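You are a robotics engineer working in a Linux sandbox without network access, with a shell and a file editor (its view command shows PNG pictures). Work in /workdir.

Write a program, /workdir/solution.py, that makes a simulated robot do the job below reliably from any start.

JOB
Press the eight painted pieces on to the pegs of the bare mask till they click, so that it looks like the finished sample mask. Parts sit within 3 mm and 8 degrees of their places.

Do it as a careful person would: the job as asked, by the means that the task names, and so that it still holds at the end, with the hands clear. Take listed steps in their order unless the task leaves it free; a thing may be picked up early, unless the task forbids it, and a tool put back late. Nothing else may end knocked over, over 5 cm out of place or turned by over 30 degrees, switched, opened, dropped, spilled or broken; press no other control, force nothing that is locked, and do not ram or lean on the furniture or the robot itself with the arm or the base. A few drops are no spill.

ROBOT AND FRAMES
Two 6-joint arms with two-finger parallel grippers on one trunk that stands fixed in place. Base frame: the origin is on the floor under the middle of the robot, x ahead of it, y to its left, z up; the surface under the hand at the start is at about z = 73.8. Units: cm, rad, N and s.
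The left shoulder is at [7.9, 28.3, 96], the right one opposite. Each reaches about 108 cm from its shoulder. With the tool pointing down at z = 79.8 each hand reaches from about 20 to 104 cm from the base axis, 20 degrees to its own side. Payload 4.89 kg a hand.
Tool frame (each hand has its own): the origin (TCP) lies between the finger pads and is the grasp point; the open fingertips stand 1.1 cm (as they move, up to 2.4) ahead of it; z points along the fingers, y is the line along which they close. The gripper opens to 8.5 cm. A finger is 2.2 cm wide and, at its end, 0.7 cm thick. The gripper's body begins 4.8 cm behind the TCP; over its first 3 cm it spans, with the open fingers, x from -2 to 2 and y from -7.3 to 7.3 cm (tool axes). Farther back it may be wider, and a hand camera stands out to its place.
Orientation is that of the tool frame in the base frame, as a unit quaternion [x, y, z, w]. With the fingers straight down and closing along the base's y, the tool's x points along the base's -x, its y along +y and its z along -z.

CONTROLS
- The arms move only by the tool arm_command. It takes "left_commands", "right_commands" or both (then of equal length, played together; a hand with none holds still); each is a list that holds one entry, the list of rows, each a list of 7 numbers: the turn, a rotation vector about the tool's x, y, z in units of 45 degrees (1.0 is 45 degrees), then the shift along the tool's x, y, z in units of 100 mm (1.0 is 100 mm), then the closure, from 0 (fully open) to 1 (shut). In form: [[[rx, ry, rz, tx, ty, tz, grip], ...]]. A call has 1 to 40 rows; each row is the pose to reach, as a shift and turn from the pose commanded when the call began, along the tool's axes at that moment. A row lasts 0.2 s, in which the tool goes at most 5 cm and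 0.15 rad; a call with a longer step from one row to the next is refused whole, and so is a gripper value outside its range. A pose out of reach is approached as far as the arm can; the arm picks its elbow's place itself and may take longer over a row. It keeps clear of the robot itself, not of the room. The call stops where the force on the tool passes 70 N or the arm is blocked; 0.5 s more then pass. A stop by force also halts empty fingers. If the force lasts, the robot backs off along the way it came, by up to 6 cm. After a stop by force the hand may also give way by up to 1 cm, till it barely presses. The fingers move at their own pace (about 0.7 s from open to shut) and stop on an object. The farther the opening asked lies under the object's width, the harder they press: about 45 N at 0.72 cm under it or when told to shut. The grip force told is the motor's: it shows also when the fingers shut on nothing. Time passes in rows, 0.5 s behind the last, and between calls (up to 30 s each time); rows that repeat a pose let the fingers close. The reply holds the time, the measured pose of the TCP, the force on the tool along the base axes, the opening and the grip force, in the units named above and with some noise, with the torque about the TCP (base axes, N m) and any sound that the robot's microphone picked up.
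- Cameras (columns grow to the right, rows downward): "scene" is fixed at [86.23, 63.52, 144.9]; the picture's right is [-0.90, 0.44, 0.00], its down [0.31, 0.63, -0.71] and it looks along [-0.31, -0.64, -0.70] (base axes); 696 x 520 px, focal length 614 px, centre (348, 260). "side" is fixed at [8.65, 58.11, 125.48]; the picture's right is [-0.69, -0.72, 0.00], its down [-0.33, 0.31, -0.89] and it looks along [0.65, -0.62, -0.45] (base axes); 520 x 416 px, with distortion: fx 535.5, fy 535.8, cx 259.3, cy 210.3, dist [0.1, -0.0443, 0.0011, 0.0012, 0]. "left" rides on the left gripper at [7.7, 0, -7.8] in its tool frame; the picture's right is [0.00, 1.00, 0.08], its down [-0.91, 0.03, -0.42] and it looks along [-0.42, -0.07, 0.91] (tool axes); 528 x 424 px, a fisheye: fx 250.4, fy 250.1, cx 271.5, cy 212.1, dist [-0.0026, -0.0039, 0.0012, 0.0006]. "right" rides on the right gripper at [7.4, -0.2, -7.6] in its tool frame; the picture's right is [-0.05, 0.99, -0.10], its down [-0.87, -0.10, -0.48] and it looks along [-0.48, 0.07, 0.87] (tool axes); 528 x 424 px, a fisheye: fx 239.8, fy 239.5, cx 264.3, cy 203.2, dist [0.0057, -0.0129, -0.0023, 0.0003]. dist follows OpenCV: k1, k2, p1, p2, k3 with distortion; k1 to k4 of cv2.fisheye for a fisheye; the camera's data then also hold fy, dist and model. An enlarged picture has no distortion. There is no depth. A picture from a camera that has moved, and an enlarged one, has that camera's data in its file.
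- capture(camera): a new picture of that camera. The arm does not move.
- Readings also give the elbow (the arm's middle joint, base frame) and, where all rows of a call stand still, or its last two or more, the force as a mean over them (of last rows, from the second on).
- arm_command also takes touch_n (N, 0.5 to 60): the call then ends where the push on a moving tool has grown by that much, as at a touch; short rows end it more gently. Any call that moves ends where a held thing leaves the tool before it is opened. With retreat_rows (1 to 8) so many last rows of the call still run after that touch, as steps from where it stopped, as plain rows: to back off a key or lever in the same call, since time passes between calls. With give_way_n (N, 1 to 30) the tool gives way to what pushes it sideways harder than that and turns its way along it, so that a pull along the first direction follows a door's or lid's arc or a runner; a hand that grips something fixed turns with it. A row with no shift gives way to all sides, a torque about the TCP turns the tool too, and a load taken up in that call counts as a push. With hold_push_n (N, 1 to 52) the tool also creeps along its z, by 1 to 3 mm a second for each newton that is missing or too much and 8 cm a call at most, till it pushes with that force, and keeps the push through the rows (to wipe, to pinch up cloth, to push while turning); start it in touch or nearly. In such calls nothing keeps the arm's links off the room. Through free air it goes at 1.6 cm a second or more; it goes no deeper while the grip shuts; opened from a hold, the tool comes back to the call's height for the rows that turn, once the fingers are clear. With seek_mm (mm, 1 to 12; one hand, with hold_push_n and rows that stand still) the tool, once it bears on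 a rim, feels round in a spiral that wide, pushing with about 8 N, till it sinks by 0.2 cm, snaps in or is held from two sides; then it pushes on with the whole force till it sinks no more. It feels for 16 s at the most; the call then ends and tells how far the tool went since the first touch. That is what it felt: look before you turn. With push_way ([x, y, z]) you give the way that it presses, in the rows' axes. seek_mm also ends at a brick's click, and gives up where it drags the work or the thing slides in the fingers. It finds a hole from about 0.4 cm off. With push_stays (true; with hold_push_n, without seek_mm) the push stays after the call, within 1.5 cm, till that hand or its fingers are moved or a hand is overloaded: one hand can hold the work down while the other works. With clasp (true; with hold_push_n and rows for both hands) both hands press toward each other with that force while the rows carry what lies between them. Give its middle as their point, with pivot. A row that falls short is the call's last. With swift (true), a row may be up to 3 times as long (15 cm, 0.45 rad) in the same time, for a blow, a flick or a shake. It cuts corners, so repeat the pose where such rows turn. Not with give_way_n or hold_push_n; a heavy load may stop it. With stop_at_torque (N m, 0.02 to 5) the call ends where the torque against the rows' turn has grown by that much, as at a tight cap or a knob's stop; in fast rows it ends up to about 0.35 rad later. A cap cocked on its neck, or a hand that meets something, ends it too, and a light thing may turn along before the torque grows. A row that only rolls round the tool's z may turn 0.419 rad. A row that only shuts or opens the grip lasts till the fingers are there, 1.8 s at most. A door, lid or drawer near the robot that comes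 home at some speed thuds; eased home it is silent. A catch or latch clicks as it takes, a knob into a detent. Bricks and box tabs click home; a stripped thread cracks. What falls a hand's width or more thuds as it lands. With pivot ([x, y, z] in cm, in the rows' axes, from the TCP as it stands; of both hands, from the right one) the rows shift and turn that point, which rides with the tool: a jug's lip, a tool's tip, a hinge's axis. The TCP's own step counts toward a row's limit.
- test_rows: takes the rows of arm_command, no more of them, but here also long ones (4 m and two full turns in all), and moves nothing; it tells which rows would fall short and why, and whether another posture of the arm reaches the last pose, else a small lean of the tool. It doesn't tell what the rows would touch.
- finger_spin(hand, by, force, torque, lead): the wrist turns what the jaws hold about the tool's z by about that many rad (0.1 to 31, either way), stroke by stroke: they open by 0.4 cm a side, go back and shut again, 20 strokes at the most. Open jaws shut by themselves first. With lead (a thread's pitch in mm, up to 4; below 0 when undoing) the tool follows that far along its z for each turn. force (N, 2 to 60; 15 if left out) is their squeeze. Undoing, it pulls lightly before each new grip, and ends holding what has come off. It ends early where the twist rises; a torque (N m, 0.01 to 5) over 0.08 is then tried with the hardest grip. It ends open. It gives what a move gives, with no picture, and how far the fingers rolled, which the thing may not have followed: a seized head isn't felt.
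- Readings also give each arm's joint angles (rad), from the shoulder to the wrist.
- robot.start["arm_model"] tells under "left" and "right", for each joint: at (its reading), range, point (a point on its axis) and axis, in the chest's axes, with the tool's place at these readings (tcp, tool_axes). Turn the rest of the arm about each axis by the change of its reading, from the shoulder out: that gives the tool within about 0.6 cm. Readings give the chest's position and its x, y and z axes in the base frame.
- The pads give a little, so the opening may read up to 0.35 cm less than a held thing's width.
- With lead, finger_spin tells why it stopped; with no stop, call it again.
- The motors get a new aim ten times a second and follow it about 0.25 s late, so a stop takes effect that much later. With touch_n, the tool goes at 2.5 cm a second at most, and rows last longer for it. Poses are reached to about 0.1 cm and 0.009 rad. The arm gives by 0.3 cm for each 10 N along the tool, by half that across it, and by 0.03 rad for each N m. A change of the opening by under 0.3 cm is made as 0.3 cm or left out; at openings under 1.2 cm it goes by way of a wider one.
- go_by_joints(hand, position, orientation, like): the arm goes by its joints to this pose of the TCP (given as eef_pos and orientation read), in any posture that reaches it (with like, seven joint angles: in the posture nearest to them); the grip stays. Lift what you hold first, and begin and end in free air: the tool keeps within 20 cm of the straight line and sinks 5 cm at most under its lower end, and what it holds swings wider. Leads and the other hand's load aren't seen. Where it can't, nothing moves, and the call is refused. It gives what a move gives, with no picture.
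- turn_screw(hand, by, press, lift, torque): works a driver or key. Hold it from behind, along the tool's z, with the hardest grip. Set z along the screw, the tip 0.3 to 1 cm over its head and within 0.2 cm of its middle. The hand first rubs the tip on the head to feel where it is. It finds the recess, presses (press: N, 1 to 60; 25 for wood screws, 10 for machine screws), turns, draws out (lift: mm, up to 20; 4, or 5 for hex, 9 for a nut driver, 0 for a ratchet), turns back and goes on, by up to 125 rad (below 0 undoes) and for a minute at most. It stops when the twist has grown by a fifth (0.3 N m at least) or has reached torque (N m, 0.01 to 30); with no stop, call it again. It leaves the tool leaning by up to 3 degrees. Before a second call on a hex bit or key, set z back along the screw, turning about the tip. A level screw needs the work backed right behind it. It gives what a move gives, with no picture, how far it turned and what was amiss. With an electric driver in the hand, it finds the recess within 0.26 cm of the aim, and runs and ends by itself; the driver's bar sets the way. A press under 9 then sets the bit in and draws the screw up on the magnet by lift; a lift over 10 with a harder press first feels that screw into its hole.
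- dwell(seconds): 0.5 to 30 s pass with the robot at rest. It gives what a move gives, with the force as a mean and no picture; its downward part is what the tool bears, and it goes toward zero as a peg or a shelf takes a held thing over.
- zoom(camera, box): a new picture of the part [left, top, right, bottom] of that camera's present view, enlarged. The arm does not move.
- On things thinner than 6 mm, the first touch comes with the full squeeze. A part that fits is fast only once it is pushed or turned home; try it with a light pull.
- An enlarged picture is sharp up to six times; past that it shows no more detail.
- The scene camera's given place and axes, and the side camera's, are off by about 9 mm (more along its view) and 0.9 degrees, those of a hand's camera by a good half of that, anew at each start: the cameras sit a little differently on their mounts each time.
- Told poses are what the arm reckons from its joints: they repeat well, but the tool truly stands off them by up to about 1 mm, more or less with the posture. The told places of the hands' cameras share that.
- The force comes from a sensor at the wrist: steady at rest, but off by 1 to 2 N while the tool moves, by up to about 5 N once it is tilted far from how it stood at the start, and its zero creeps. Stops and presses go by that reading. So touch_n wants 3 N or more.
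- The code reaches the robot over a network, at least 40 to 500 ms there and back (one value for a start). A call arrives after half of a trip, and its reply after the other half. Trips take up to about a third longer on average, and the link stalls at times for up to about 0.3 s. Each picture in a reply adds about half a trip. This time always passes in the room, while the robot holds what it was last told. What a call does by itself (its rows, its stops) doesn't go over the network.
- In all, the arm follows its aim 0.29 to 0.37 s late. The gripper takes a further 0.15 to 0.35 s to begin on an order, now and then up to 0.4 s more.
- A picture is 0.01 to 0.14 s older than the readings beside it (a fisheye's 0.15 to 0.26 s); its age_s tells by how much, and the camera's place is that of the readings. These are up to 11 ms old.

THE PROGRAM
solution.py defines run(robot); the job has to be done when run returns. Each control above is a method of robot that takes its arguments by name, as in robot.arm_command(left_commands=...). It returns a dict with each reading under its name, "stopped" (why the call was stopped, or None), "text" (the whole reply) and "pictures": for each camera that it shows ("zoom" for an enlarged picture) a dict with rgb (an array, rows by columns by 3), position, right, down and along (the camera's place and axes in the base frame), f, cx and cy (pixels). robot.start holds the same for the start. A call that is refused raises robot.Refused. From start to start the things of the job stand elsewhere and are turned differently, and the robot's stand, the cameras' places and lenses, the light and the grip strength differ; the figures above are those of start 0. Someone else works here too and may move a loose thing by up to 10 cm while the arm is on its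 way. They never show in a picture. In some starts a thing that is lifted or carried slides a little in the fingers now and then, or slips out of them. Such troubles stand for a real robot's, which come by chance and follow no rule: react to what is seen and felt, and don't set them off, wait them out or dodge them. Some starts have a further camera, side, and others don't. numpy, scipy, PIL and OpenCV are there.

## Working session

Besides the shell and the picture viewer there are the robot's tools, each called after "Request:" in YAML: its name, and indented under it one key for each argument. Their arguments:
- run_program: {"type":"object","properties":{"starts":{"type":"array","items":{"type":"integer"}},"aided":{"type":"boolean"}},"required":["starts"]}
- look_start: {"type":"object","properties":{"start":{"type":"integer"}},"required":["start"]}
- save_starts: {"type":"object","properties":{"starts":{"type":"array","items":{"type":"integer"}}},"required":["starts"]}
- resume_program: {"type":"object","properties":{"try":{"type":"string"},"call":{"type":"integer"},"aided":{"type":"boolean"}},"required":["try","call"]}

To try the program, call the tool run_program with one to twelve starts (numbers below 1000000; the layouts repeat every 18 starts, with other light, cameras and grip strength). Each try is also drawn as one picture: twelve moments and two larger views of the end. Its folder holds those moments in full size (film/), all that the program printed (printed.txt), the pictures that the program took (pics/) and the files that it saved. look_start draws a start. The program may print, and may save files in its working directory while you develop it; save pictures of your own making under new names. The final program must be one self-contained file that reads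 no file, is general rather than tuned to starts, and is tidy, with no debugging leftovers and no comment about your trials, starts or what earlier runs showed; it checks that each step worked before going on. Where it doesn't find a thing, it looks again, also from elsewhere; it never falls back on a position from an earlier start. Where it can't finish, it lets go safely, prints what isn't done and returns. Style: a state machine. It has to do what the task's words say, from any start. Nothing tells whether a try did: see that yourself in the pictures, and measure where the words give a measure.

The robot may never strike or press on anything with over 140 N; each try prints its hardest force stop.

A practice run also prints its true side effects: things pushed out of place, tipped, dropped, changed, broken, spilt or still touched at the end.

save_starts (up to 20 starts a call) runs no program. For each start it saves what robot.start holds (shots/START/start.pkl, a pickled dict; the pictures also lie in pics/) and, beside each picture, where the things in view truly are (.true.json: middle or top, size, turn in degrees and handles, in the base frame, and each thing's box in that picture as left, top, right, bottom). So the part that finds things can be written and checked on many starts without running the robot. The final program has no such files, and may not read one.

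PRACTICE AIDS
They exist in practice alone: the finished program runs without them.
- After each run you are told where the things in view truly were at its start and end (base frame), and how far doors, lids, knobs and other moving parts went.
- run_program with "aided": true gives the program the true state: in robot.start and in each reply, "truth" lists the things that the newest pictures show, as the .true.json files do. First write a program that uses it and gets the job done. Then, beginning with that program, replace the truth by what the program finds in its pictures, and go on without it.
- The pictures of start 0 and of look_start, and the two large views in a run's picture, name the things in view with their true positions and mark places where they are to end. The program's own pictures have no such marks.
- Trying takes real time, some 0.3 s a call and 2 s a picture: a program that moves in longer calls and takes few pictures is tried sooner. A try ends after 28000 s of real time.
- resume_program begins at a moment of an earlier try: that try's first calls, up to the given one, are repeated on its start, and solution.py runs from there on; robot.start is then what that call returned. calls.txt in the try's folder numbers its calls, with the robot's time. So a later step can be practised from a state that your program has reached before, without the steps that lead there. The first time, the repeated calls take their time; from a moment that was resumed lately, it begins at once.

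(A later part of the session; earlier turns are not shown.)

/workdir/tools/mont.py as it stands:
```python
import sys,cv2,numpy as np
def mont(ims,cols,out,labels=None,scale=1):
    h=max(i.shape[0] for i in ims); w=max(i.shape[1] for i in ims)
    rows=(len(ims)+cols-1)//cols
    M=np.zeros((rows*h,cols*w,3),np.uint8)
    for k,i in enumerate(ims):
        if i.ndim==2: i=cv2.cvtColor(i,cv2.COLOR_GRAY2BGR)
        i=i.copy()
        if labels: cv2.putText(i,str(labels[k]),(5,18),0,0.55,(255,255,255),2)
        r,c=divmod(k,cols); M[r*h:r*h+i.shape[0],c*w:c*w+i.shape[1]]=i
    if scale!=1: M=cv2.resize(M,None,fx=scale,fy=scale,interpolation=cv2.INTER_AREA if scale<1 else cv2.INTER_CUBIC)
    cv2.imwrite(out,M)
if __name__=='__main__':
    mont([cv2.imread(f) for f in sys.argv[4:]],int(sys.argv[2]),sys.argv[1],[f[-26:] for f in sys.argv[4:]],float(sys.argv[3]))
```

View /workdir/tmp/a.png

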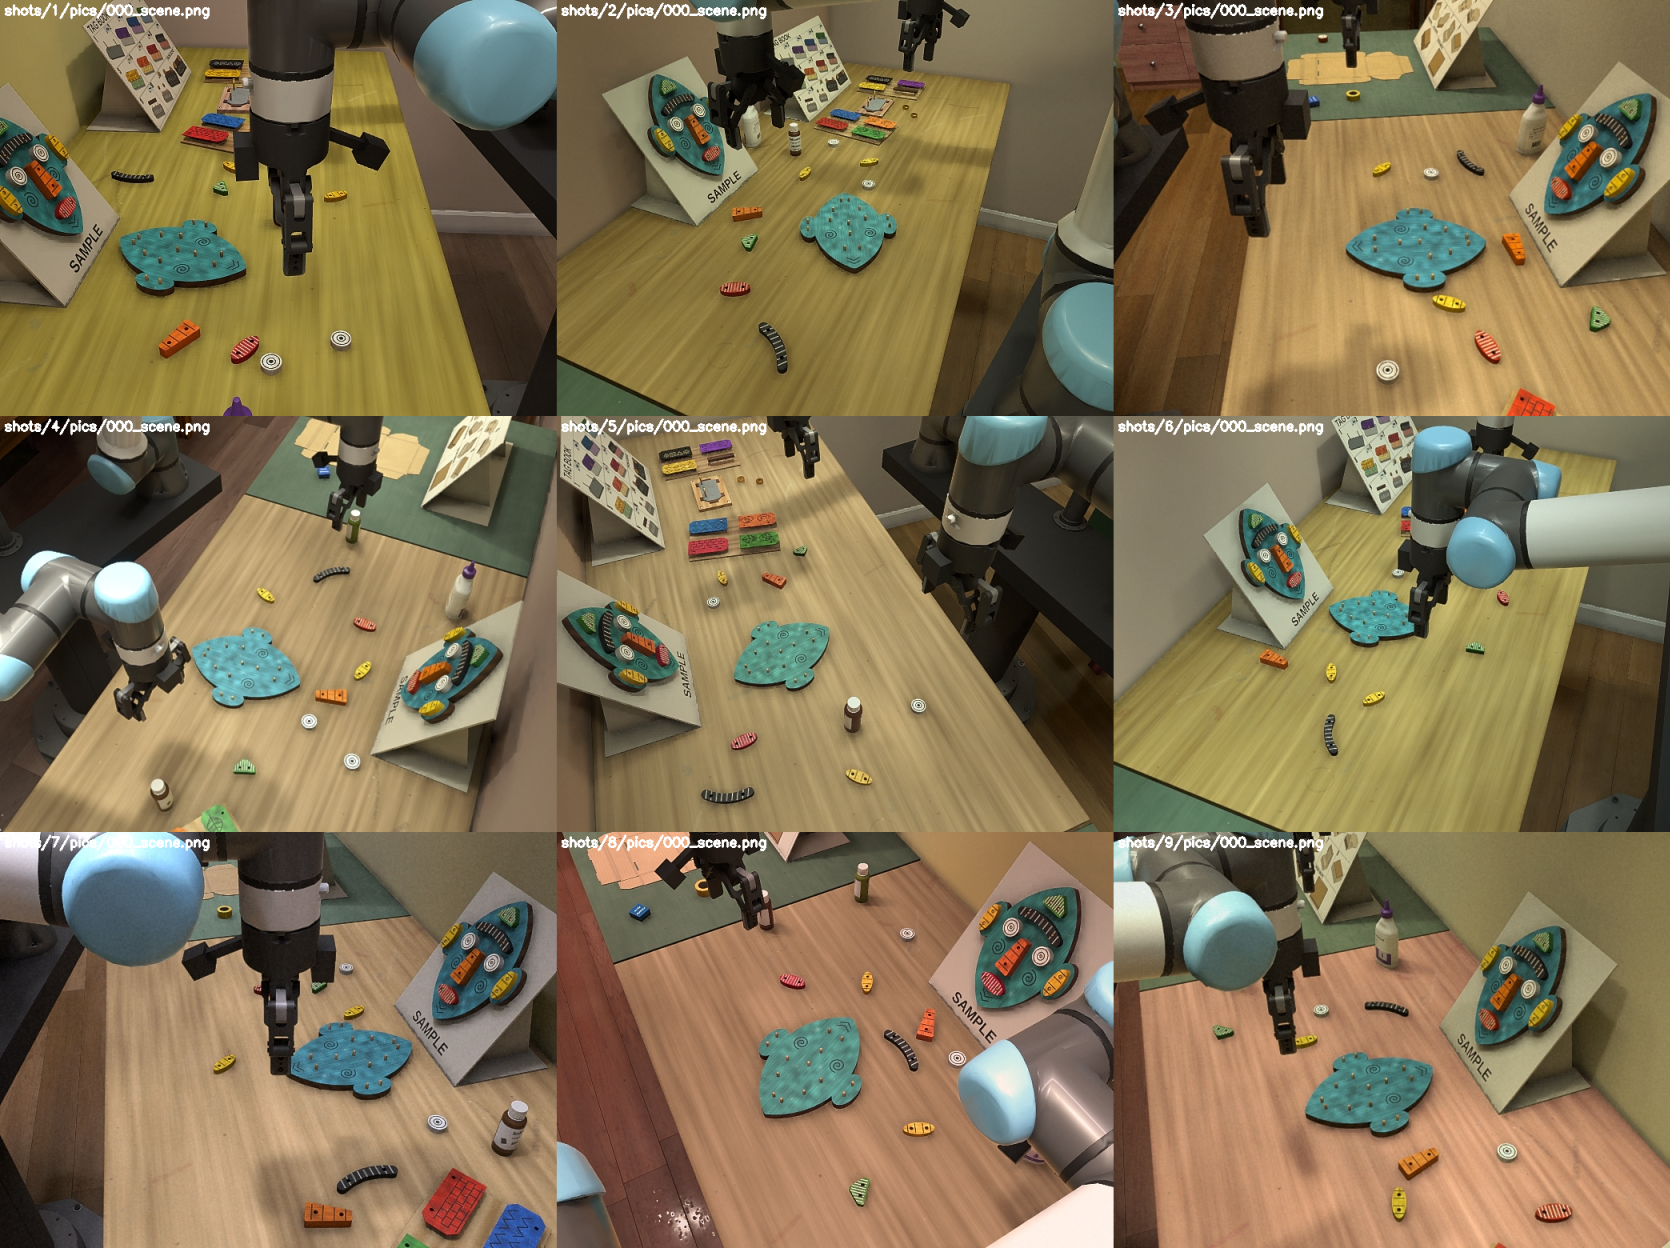

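View /workdir/tmp/b.png

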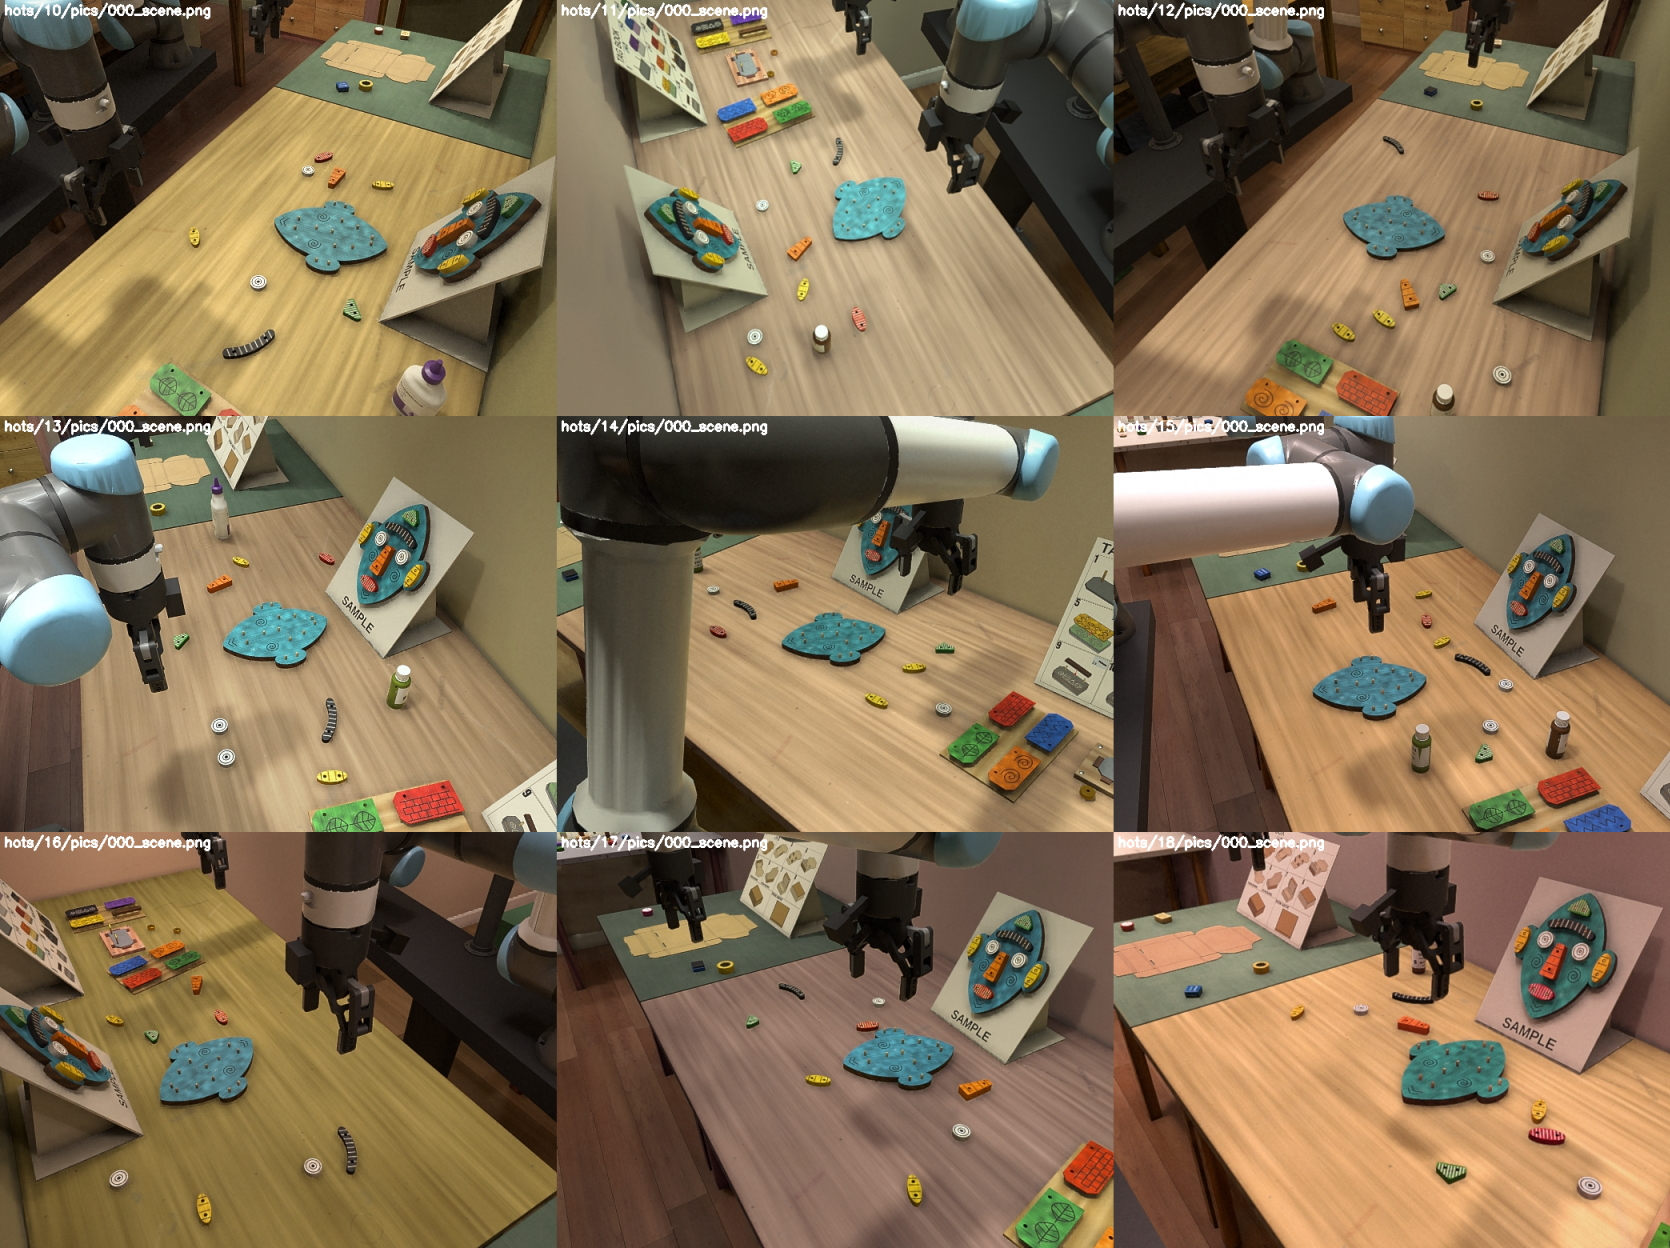

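```bash
cd /workdir; cat > tools/base.py <<'E'
import numpy as np, cv2, pickle, time
from scipy.spatial.transform import Rotation as Rot
class R:
    def __init__(s, robot):
        s.r=robot; s.last=robot.start; s.grip={'left':0.,'right':0.}; s.log=[]
        s.cmd={h:s.pose(h) for h in ('left','right')}
    def pose(s,h):
        return np.array(s.last[h+'_eef_pos'],float), Rot.from_quat(s.last[h+'_orientation']).as_matrix()
    def move(s,h,p,M=None,grip=None,step=4.5,hold=0,**kw):
        p0,M0=s.cmd[h]; p=np.array(p,float)
        if M is None: M=M0
        if grip is not None: s.grip[h]=grip
        rv=Rot.from_matrix(M0.T@M).as_rotvec(); t=M0.T@(p-p0)
        n=max(1,int(np.ceil(np.linalg.norm(t)/step)),int(np.ceil(np.linalg.norm(rv)/0.14)))
        rows=[list(rv*k/n/(np.pi/4))+list(t*k/n/10)+[s.grip[h]] for k in range(1,n+1)]
        rows+= [rows[-1]]*hold
        t0=time.time()
        s.last=s.r.arm_command(**{h+'_commands':[[[float(x) for x in r] for r in rows]]},**kw)
        s.cmd[h]=(p,M) if not s.last['stopped'] and 'hold_push_n' not in kw else s.pose(h)
        print('move',h,np.round(p,2),'->',s.last[h+'_eef_pos'],s.last[h+'_orientation'],s.last['stopped'],'F',s.last[h+'_contact_force'],'gap',s.last[h+'_finger_gap'],list(s.last.get('pictures',{})),s.last['time_s'],round(time.time()-t0,2))
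        return s.last
    def cap(s,c,tag=''):
        t0=time.time()
        r=s.r.capture(camera=c); s.log.append((tag,c,r,s.last)); return r
    def zoom(s,c,box,tag=''):
        r=s.r.zoom(camera=c,box=[int(b) for b in box]); s.log.append((tag,c,r,s.last)); return r
    def save(s):
        pickle.dump(s.log,open('log.pkl','wb'))
def down(yaw=0.):
    return Rot.from_euler('z',yaw).as_matrix()@np.diag([-1.,1,-1])
def project(c,P):
    P=np.asarray(P,float)-c['position']
    x,y,z=P@c['right'],P@c['down'],P@c['along']
    if c.get('model')=='fisheye':
        r=np.hypot(x,y)+1e-12; t=np.arctan2(r,z); k=c['dist']
        td=t*(1+k[0]*t**2+k[1]*t**4+k[2]*t**6+k[3]*t**8)
        u,v=x/r*td,y/r*td
    else:
        u,v=x/z,y/z
    return np.stack([c['cx']+c['f']*u,c['cy']+c.get('fy',c['f'])*v],-1)
E
cat tools/base.py > solution.py; cat >> solution.py <<'E'
def run(robot):
    r=R(robot)
    T=robot.start['truth']
    print(T)
    def look(h,P,size,tag):
        c=r.cap(h,tag)
        if tag=='mask': print(c['text'], list(c))
        c=c['pictures'][h]
        u=project(c,P); w=size/np.linalg.norm(np.array(P)-c['position'])*c['f']/2
        z=r.zoom(h,[u[0]-w,u[1]-w,u[0]+w,u[1]+w],tag)
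        print(tag,u,w,{k:(v if k!='rgb' else v.shape) for k,v in z['pictures']['zoom'].items()})
        if tag=='mask': print(z['text'], list(z))
    x=r.move('right',[72,-6,92],down())
    print(x['text'],list(x))
    look('right',[72,-5.9,75.2],30,'mask')
    look('right',[72,-5.9,75.2],10,'mask2')
    r.move('right',[76,-8,100],down()@Rot.from_euler('y',-0.6).as_matrix())
    look('right',[99.5,-8.1,90],28,'sample')
    for n,P in (('mouth',[70.3,-27.4,75]),('ear',[74.4,-22.9,75]),('eye',[65.9,-37.7,75]),('crest',[52.9,-23,75])):
        r.move('right',[P[0]+6,P[1],82],down()); look('right',P,7,n)
    for n,P in (('nose',[77.4,10.9,75.6]),('brow',[86,20.7,75])):
        r.move('left',[P[0]+6,P[1],84],down()); look('left',P,12 if n=='brow' else 8,n)
    r.save()
E
```

```text
(no output)
```

Request:
run_program:
  starts: [0]
  aided: true

```text
start 0: the program ran to its end; ended at 19 s after 26 calls; force stops 0; side effects: none; picture: runs/002_start0/film.png
truly, at the start (base frame, cm): bare mask middle [72.0, -5.9, 75.2], turned -89.0 degrees; mask nose middle [77.4, 10.9, 74.7], turned -161.0 degrees; mask eye middle [73.5, 24.2, 74.4], turned 135.0 degrees; mask eye middle [65.9, -37.7, 74.4], turned -101.0 degrees; mask brow middle [86.0, 20.7, 74.4], turned 125.0 degrees; mask mouth middle [70.3, -27.4, 74.4], turned 128.0 degrees; mask ear middle [62.1, 32.4, 74.4], turned 125.0 degrees; mask ear middle [74.4, -22.9, 74.4], turned 118.0 degrees; mask crest middle [52.9, -23.0, 74.4], turned 125.0 degrees; ink cube middle [48.7, 56.5, 74.7], turned -129.0 degrees; washi tape middle [67.4, 57.9, 74.7], turned -45.0 degrees; green tag middle [61.8, -50.7, 75.7], turned 9.0 degrees; red tag middle [75.5, -48.7, 75.7], turned 9.0 degrees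; drying board middle [69.3, -54.0, 74.7], turned -81.0 degrees; sample mask middle [99.5, -8.1, 88.1], turned -91.0 degrees
truly, at the end (base frame, cm): bare mask middle [72.0, -5.9, 75.2], turned -89.0 degrees; mask nose middle [77.4, 10.9, 74.7], turned -161.0 degrees; mask eye middle [73.5, 24.2, 74.4], turned 135.0 degrees; mask eye middle [65.9, -37.7, 74.4], turned -101.0 degrees; mask brow middle [86.0, 20.7, 74.4], turned 125.0 degrees; mask mouth middle [70.3, -27.4, 74.4], turned 128.0 degrees; mask ear middle [62.1, 32.4, 74.4], turned 125.0 degrees; mask ear middle [74.4, -22.9, 74.4], turned 118.0 degrees; mask crest middle [52.9, -23.0, 74.4], turned 125.0 degrees; brown paint bottle middle [97.9, 31.3, 78.7], turned 13.0 degrees; green tag middle [61.8, -50.7, 75.7], turned 9.0 degrees; sample mask middle [99.5, -8.1, 88.1], turned -91.0 degrees; red tag middle [75.5, -48.7, 75.7], turned 9.0 degrees; drying board middle [69.3, -54.0, 74.7], turned -81.0 degrees; orange tag middle [63.1, -59.3, 75.7], turned 9.0 degrees; blue tag middle [76.8, -57.3, 75.7], turned -171.0 degrees
 [0.1, 0.2, 0.0] gap 8.5 [] 6.3 0.83
mouth [241.66367566 106.89892868] 57.13618331006516 {'position': array([ 68.86, -27.49,  89.65]), 'right': array([0.0499, 0.9931, 0.1057]), 'down': array([ 0.8738, -0.0946,  0.477 ]), 'along': array([ 0.4838,  0.0685, -0.8725]), 'f': 847.8, 'cx': 367.6, 'cy': 668.3, 'age_s': 0.213, 'rgb': (528, 528, 3)}
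move right [ 80.4 -22.9  82. ] -> [80.37, -22.82, 81.99] [-0.002, 1.0, -0.001, -0.001] None F [-0.5, -0.3, -0.4] gap 8.5 [] 7.8 0.58
ear [241.44641228 108.52520099] 57.07663291439624 {'position': array([ 72.92, -22.95,  89.63]), 'right': array([0.0505, 0.9934, 0.1025]), 'down': array([ 0.8752, -0.0934,  0.4747]), 'along': array([ 0.4811,  0.0658, -0.8742]), 'f': 861.3, 'cx': 368.6, 'cy': 666.8, 'age_s': 0.214, 'rgb': (528, 528, 3)}
move right [ 71.9 -37.7  82. ] -> [72.02, -37.55, 82.06] [-0.002, 1.0, -0.001, 0.0] None F [0.0, 0.1, -0.3] gap 8.5 [] 10.4 0.99
eye [240.04310573 105.75977417] 56.98177776711448 {'position': array([ 64.57, -37.69,  89.67]), 'right': array([0.0502, 0.9934, 0.1025]), 'down': array([ 0.8749, -0.0932,  0.4752]), 'along': array([ 0.4817,  0.0658, -0.8739]), 'f': 848.5, 'cx': 372.3, 'cy': 675.8, 'age_s': 0.213, 'rgb': (528, 528, 3)}
move right [ 58.9 -23.   82. ] -> [58.89, -22.98, 82.01] [-0.002, 1.0, 0.0, 0.0] None F [0.1, -0.2, -0.1] gap 8.5 [] 13.2 1.12
crest [241.6894913  107.46859096] 56.937284889931156 {'position': array([ 51.46, -23.09,  89.67]), 'right': array([0.0505, 0.9934, 0.103 ]), 'down': array([ 0.8747, -0.0937,  0.4755]), 'along': array([ 0.482 ,  0.0661, -0.8736]), 'f': 857.5, 'cx': 368.6, 'cy': 670.0, 'age_s': 0.212, 'rgb': (528, 528, 3)}
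move left [83.4 10.9 84. ] -> [83.35, 10.92, 84.13] [0.0, 1.0, 0.0, 0.0] None F [-0.1, 0.0, -0.3] gap 8.5 [] 17.1 1.53
nose [291.00396682 132.26755032] 60.932860016174885 {'position': array([75.62, 10.88, 91.94]), 'right': array([-0.0013,  0.9971, -0.0759]), 'down': array([0.9092, 0.0327, 0.415 ]), 'along': array([ 0.4163, -0.0685, -0.9066]), 'f': 904.5, 'cx': 181.0, 'cy': 597.4, 'age_s': 0.183, 'rgb': (528, 528, 3)}
move left [92.  20.7 84. ] -> [91.97, 20.74, 84.08] [0.0, 1.0, -0.001, -0.001] None F [-0.1, -0.5, -0.5] gap 8.5 [] 18.8 0.68
brow [291.40282534 131.08289074] 88.37471228532677 {'position': array([84.26, 20.68, 91.9 ]), 'right': array([-6.000e-04,  9.971e-01, -7.640e-02]), 'down': array([0.9096, 0.0324, 0.4144]), 'along': array([ 0.4156, -0.0692, -0.9069]), 'f': 579.0, 'cx': 200.2, 'cy': 510.9, 'age_s': 0.161, 'rgb': (528, 528, 3)}
```

```bash
cd /workdir; ls runs/002_start0 runs/002_start0/pics; head -c 7000 runs/002_start0/printed.txt | tail -c 4500; cat runs/002_start0/calls.txt | cut -c1-200 | head -20; python3 tools/mont.py tmp/a.png 3 1 runs/002_start0/pics/*zoom*.png
```

```text
runs/002_start0:
calls.txt
film
film.png
log.pkl
pics
printed.txt
solution.py

runs/002_start0/pics:
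000_left.json
000_left.png
000_right.json
000_right.png
000_scene.json
000_scene.png
000_side.json
000_side.png
002_right.json
002_right.png
003_zoom.json
003_zoom.png
004_right.json
004_right.png
005_zoom.json
005_zoom.png
007_right.json
007_right.png
008_zoom.json
008_zoom.png
011_right.json
011_right.png
012_zoom.json
012_zoom.png
014_right.json
014_right.png
015_zoom.json
015_zoom.png
017_right.json
017_right.png
018_zoom.json
018_zoom.png
021_right.json
021_right.png
022_zoom.json
022_zoom.png
024_left.json
024_left.png
025_zoom.json
025_zoom.png
028_left.json
028_left.png
029_zoom.json
029_zoom.png
contact_force: [-0.2, 0.0, 0.1]
right_ft_torque: [0.01, -0.05, 0.01]
right_finger_gap: 8.5
right_gripper_force: 0.0
right_joint angles: [0.323, 0.686, 0.0, 1.213, 1.897, 1.573, 0.323]
right_elbow: [31.31, -32.81, 128.89]
right joints allow a turn about the tool's z of: [2.618, -3.316]
chest position: [0.01, 0.01, 96.0]
chest axes: [[1.0, 0.0001, 0.0], [-0.0001, 1.0, 0.0], [0.0, 0.0, 1.0]] ['stopped', 'text', 'time_s', 'left_eef_pos', 'left_orientation', 'left_contact_force', 'left_ft_torque', 'left_finger_gap', 'left_gripper_force', 'left_joint angles', 'left_elbow', 'right_eef_pos', 'right_orientation', 'right_contact_force', 'right_ft_torque', 'right_finger_gap', 'right_gripper_force', 'right_joint angles', 'right_elbow', "right joints allow a turn about the tool's z of", 'chest position', 'chest axes', 'truth', 'pictures']
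taken ['stopped', 'text', 'taken', 'truth', 'pictures']
mask [244.98795092 155.28342969] 140.80156653000287 {'position': array([64.49, -5.97, 99.61]), 'right': array([0.0545, 0.9932, 0.1033]), 'down': array([ 0.8744, -0.0975,  0.4754]), 'along': array([ 0.4822,  0.0644, -0.8737]), 'f': 283.9, 'cx': 317.6, 'cy': 382.1, 'age_s': 0.195, 'rgb': (528, 528, 3)}
1.18 times; it has an f, cx and cy of its own ['stopped', 'text', '1.18 times; it has an f, cx and cy of its own', 'truth', 'pictures']
mask2 [244.9227951  155.42469735] 46.94729862739504 {'position': array([64.49, -6.  , 99.61]), 'right': array([0.0545, 0.9931, 0.1041]), 'down': array([ 0.8741, -0.0979,  0.4758]), 'along': array([ 0.4827,  0.065 , -0.8734]), 'f': 1235.7, 'cx': 379.3, 'cy': 533.8, 'age_s': 0.189, 'rgb': (528, 528, 3)}
move right [ 76.  -8. 100.] -> [75.95, -7.96, 100.05] [-0.001, 0.955, 0.001, 0.296] None F [-0.2, 0.3, 1.8] gap 8.5 [] 4.1 0.8
sample [250.8303744  233.58070593] 92.94778113702789 {'position': array([ 65.5 ,  -8.06, 102.18]), 'right': array([-0.0163,  0.993 ,  0.1175]), 'down': array([ 0.452 , -0.0975,  0.8867]), 'along': array([ 0.8919,  0.0675, -0.4472]), 'f': 581.1, 'cx': 309.4, 'cy': 170.8, 'age_s': 0.217, 'rgb': (528, 528, 3)}
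move right [ 76.3 -27.4  82. ] -> [76.31, -27.38, 82.02] [-0.002, 1.0, 0.002, 0.001] None F [0.1, 0.2, 0.0] gap 8.5 [] 6.3 0.83
mouth [241.66367566 106.89892868] 57.13618331006516 {'position': array([ 68.86, -27.49,  89.65]), 'right': array([0.0499, 0.9931, 0.1057]), 'down': array([ 0.8738, -0.0946,  0.477 ]), 'along': array([ 0.4838,  0.0685, -0.8725]), 'f': 847.8, 'cx': 367.6, 'cy': 668.3, 'age_s': 0.213, 'rgb': (528, 528, 3)}
move right [ 80.4 -22.9  82. ] -> [80.37, -22.82, 81.99] [-0.002, 1.0, -0.001, -0.001] None F [-0.5, -0.3, -0.4] gap 8.5 [] 7.8 0.58
ear [241.44641228 108.52520099] 57.07663291439624 {'position': array([ 72.92, -22.95,  89.63]), 'right': array([0.0505, 0.9934, 0.1025]), 'down': array([ 0.8752, -0.0934,  0.4747]), 'along': array([ 0.4811,  0.0658, -0.8742]), 'f': 861.3, 'cx': 368.6, 'cy': 666.8, 'age_s': 0.214, 'rgb': (528, 528, 3)}
move right [ 71.9 -37.7  82. ] -> [72.02, -37.55, 82.06] [-0.002, 1.0, -0.001, 0.0] None F [0.0, 0.1, -0.3] gap 8.5 [] 10.4 0.99
eye [240.04310573 105.75977417] 56.98177776711448 {'position': array([ 64.57, -37.69,  89.67]), 'right': array([0.0502, 0.9934, 0.1025]), 'down': array([ 0.8749, -0.0932,  0.4752]), 'along': array([ 0.4817,  0.0658, -0.8739]), 'f': 848.5, 'cx': 372.3, 'cy': 675.8, 'age_s': 0.213, 'rgb': (528, 528, 3)}
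move right [ 58.9 -23.   82. ] -> [58.89, -22.98, 82.01] [-0.002, 1.0, 0.0, 0.0] None F [0.1, -0.2, -0.1] gap 8.5 [] 13.2 1.12
crest [241.6894913  107.46859096] 56.937284889931156 {'position': array([ 51.46, -23.09,  89.67]), 'right': array([0.0505, 0.9934, 0.103 ]), 'down': array([ 0.8747, -0.0937,  0.4755]), 'along': array([ 0.482 ,  0.0661, -0.8736]), 'f': 857.5, 'cx': 368.6, 'cy': 670.0, 'age_s': 0.212, 'rgb': (528, 528, 3)}
move left [83.4 10.9 84. ] -> [83.35, 10.92, 84.13] [0.0, 1.0, 0.0, 0.0] None F [-0.1, 0.0, -0.3] gap 8.5 [] 17.1 1.53
nose [291.00396682 132.26755032] 60.932860016174885 {'position': array([75.62, 10.88, 91.94]), 'right': array([-0.0013,  0.9971, -0.0759]), 'down': array([0.9092, 0.0327, 0.415 ]), 'along': array([ 0.4163, -0.0685, -0.9066]), 'f': 904.5, 'cx': 181.0, 'cy': 597.4, 'age_s': 0.183, 'rgb': (528, 528, 3)}
move left [92.  20.7 84. ] -> [91.97, 20.74, 84.08] [0.0, 1.0, -0.001, -0.001] None F [-0.1, -0.5, -0.5] gap 8.5 [] 18.8 0.68
brow [291.40282534 131.08289074] 88.37471228532677 {'position': array([84.26, 20.68, 91.9 ]), 'right': array([-6.000e-04,  9.971e-01, -7.640e-02]), 1 1.9 s arm_command
2 2.0 s capture
3 2.1 s zoom
4 2.2 s capture
5 2.4 s zoom
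6 4.1 s arm_command
7 4.2 s capture
8 4.3 s zoom
9 6.3 s arm_command
10 6.4 s capture
11 6.5 s zoom
12 7.8 s arm_command
13 7.9 s capture
14 8.0 s zoom
15 10.4 s arm_command
16 10.5 s capture
17 10.6 s zoom
18 13.2 s arm_command
19 13.3 s capture
20 13.5 s zoom
```

View /workdir/tmp/a.png

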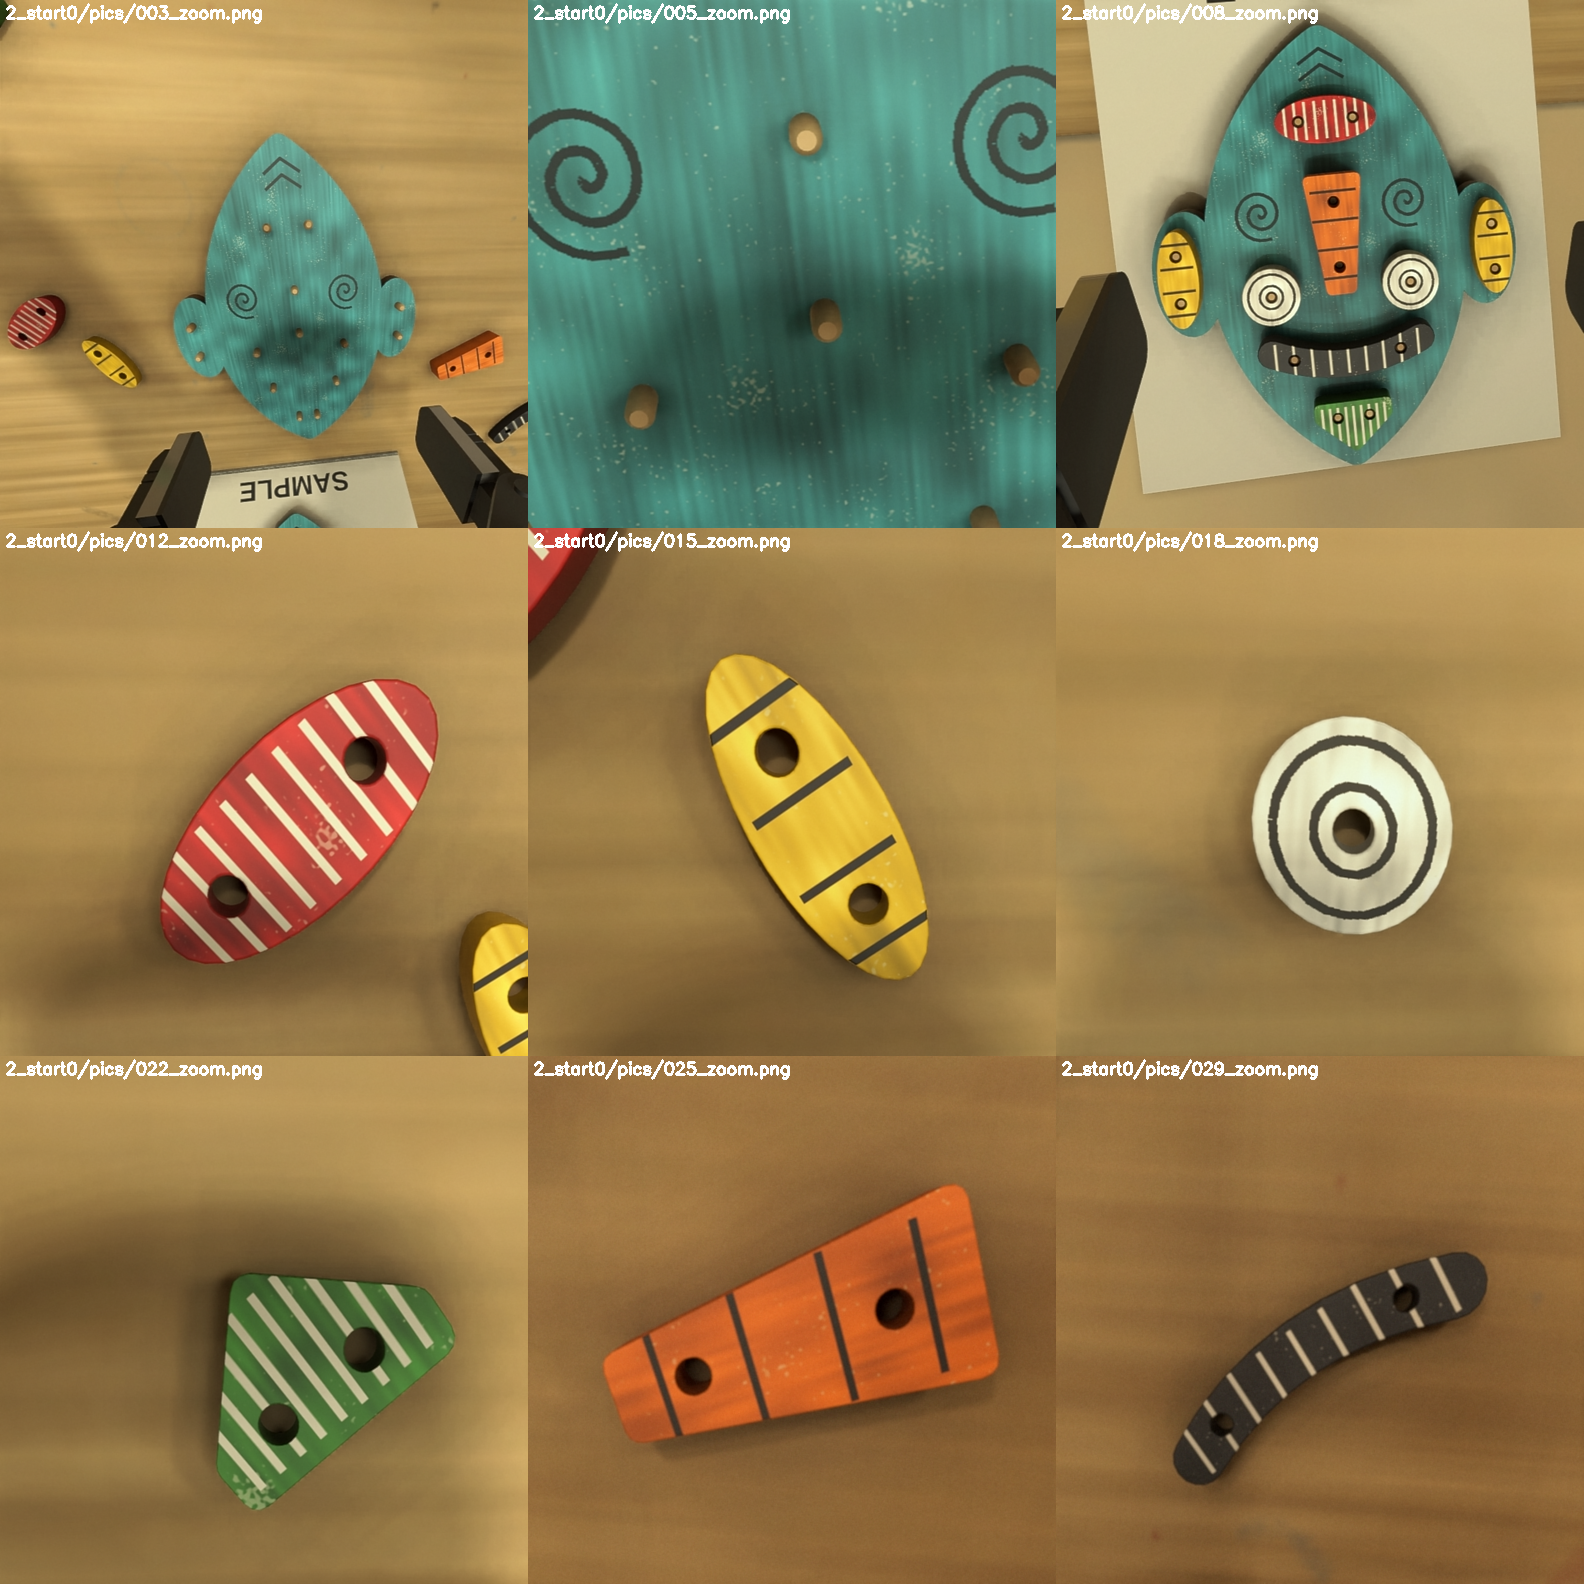

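```bash
cd /workdir; df -h . | tail -1; cat tools/base.py > solution.py; cat >> solution.py <<'E'
def run(robot):
    r=R(robot)
    h='right'
    r.move(h,[50,-5,85],down())
    for i in range(5):
        t=time.time(); c=r.cap(h)['pictures'][h]; print(c['position'],c['right'],c['down'],round(time.time()-t,2))
        x=robot.dwell(seconds=0.5); print(x['right_eef_pos'],x['right_orientation'],x['right_joint angles'],x['time_s'])
    for d in (0.03,0.06,0.09,0.06,0.03,0):
        r.move(h,[50+d,-5+d,85+d],down(),hold=2)
    for g in (0,0.3,0.5,0.65,0.8,1):
        r.move(h,[50,-5,77.2],down(),grip=g,hold=4)
        x=r.move(h,[50,-5,74],down(),step=0.1,touch_n=3)
        if g==0: print(x['text'])
        x=robot.dwell(seconds=0.5); print('   ',x['right_eef_pos'],x['right_contact_force'],x['right_finger_gap'])
        r.move(h,[50,-5,77.2],down())
        r.cmd[h]=r.pose(h)
    r.move(h,[55,-5,92],down(),grip=0.5)
    r.cap(h)
    M=down(np.pi/2*-1)@Rot.from_euler('y',-0.95).as_matrix()
    r.move('left',[50,30,97],M)
    def look(h,P,size,tag):
        c=r.cap(h,tag)
        c=c['pictures'][h]
        u=project(c,P); w=size/np.linalg.norm(np.array(P)-c['position'])*c['f']/2
        z=r.zoom(h,np.clip([u[0]-w,u[1]-w,u[0]+w,u[1]+w],0,520),tag)
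    for yaw,g in ((0,0.5),(np.pi/2,0.5),(np.pi/2,0),(-np.pi/2,0.8)):
        r.move(h,[55,-5,86],down(yaw),grip=g,hold=4)
        look('left',[55,-5,95],32,'g')
        r.cap(h)
    print(robot.test_rows(right_commands=[[[0,0,0,0,-3,0,0],[0,0,0,0,6,0,0]]]))
    r.save()
E
```

```text
/dev/vda        252G  1.5G   80G   2% /
```

Request:
run_program:
  starts: [0]

```text
start 0: the program ran to its end; ended at 82 s after 61 calls; force stops 0; side effects: none; picture: runs/003_start0/film.png
truly, at the start (base frame, cm): bare mask middle [72.0, -5.9, 75.2], turned -89.0 degrees; mask nose middle [77.4, 10.9, 74.7], turned -161.0 degrees; mask eye middle [73.5, 24.2, 74.4], turned 135.0 degrees; mask eye middle [65.9, -37.7, 74.4], turned -101.0 degrees; mask brow middle [86.0, 20.7, 74.4], turned 125.0 degrees; mask mouth middle [70.3, -27.4, 74.4], turned 128.0 degrees; mask ear middle [62.1, 32.4, 74.4], turned 125.0 degrees; mask ear middle [74.4, -22.9, 74.4], turned 118.0 degrees; mask crest middle [52.9, -23.0, 74.4], turned 125.0 degrees; ink cube middle [48.7, 56.5, 74.7], turned -129.0 degrees; washi tape middle [67.4, 57.9, 74.7], turned -45.0 degrees; green tag middle [61.8, -50.7, 75.7], turned 9.0 degrees; red tag middle [75.5, -48.7, 75.7], turned 9.0 degrees; drying board middle [69.3, -54.0, 74.7], turned -81.0 degrees; sample mask middle [99.5, -8.1, 88.1], turned -91.0 degrees
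truly, at the end (base frame, cm): bare mask middle [72.0, -5.9, 75.2], turned -89.0 degrees; mask nose middle [77.4, 10.9, 74.7], turned -161.0 degrees; mask eye middle [73.5, 24.2, 74.4], turned 135.0 degrees; mask eye middle [65.9, -37.7, 74.4], turned -101.0 degrees; mask brow middle [86.0, 20.7, 74.4], turned 125.0 degrees; mask mouth middle [70.3, -27.4, 74.4], turned 128.0 degrees; mask ear middle [62.1, 32.4, 74.4], turned 125.0 degrees; mask ear middle [74.4, -22.9, 74.4], turned 118.0 degrees; mask crest middle [52.9, -23.0, 74.4], turned 125.0 degrees; sample mask middle [99.5, -8.1, 88.1], turned -91.0 degrees
far along as the tool got F [-0.3, 0.0, 0.4] gap 3.04 [] 46.1 1.51
    [50.06, -5.06, 76.18] [-0.2, 0.0, 0.1] 3.04
move right [50.  -5.  77.2] -> [49.97, -4.99, 77.19] [0.0, 1.0, 0.0, 0.001] None F [0.1, 0.1, -0.6] gap 3.04 [] 48.1 0.44
move right [50.  -5.  77.2] -> [49.97, -4.98, 77.2] [0.0, 1.0, 0.0, 0.001] None F [0.0, -0.1, -0.6] gap 1.72 [] 49.8 0.78
move right [50. -5. 74.] -> [49.98, -4.98, 76.24] [0.0, 1.0, 0.0, 0.0] stopped in row 12 (right hand): the force on the tool changed by as much as was asked; the commanded pose now lies on the row's line, as far along as the tool got F [0.0, -0.1, 0.8] gap 1.72 [] 52.8 1.38
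    [49.98, -4.97, 76.24] [-0.2, -0.1, 0.2] 1.72
move right [50.  -5.  77.2] -> [49.98, -4.98, 77.16] [0.0, 1.0, 0.0, 0.001] None F [-0.1, -0.3, -0.4] gap 1.72 [] 54.8 0.44
move right [50.  -5.  77.2] -> [50.08, -5.03, 77.16] [0.0, 1.0, -0.003, -0.002] None F [-0.1, -0.3, -0.6] gap 0.0 [] 56.5 0.93
move right [50. -5. 74.] -> [50.07, -5.02, 76.2] [0.0, 1.0, -0.003, -0.002] stopped in row 13 (right hand): the force on the tool changed by as much as was asked; the commanded pose now lies on the row's line, as far along as the tool got F [0.1, -0.1, 0.8] gap 0.0 [] 59.6 2.02
    [50.08, -5.02, 76.2] [0.1, -0.3, 0.4] 0.0
move right [50.  -5.  77.2] -> [49.97, -4.99, 77.16] [0.0, 1.0, 0.001, 0.001] None F [0.2, 0.0, -0.2] gap 0.0 [] 61.6 0.63
move right [55. -5. 92.] -> [54.99, -5.05, 92.05] [0.0, 1.0, 0.001, 0.001] None F [-0.2, 0.0, -0.1] gap 4.25 [] 63.1 0.78
move left [50. 30. 97.] -> [49.95, 30.02, 97.1] [0.63, 0.626, -0.323, 0.325] None F [-0.9, 1.0, -0.6] gap 8.5 [] 66.5 1.5
move right [55. -5. 86.] -> [55.04, -4.98, 86.06] [0.0, 1.0, 0.001, 0.001] None F [-0.1, -0.2, -0.2] gap 4.25 [] 68.5 1.05
move right [55. -5. 86.] -> [55.06, -4.97, 86.09] [0.707, -0.707, -0.001, 0.0] None F [0.0, 0.2, 0.0] gap 4.25 [] 72.7 1.8
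move right [55. -5. 86.] -> [55.06, -4.97, 86.04] [0.707, -0.707, -0.001, 0.0] None F [-0.1, 0.1, -0.1] gap 8.5 [] 75.4 1.0
move right [55. -5. 86.] -> [55.01, -4.96, 86.06] [0.705, 0.71, 0.0, 0.001] None F [-0.1, 0.0, 0.2] gap 1.76 [] 81.9 2.68
{'stopped': None, 'text': 'right hand would fall short: row 2 (row 2: joint 3 at its end (1 is at the shoulder); short by 25.4 cm and 0.0 rad; no clear posture reaches the last pose from here)', 'right hand would fall short': 'row 2 (row 2: joint 3 at its end (1 is at the shoulder); short by 25.4 cm and 0.0 rad; no clear posture reaches the last pose from here)', 'pictures': {}}
```

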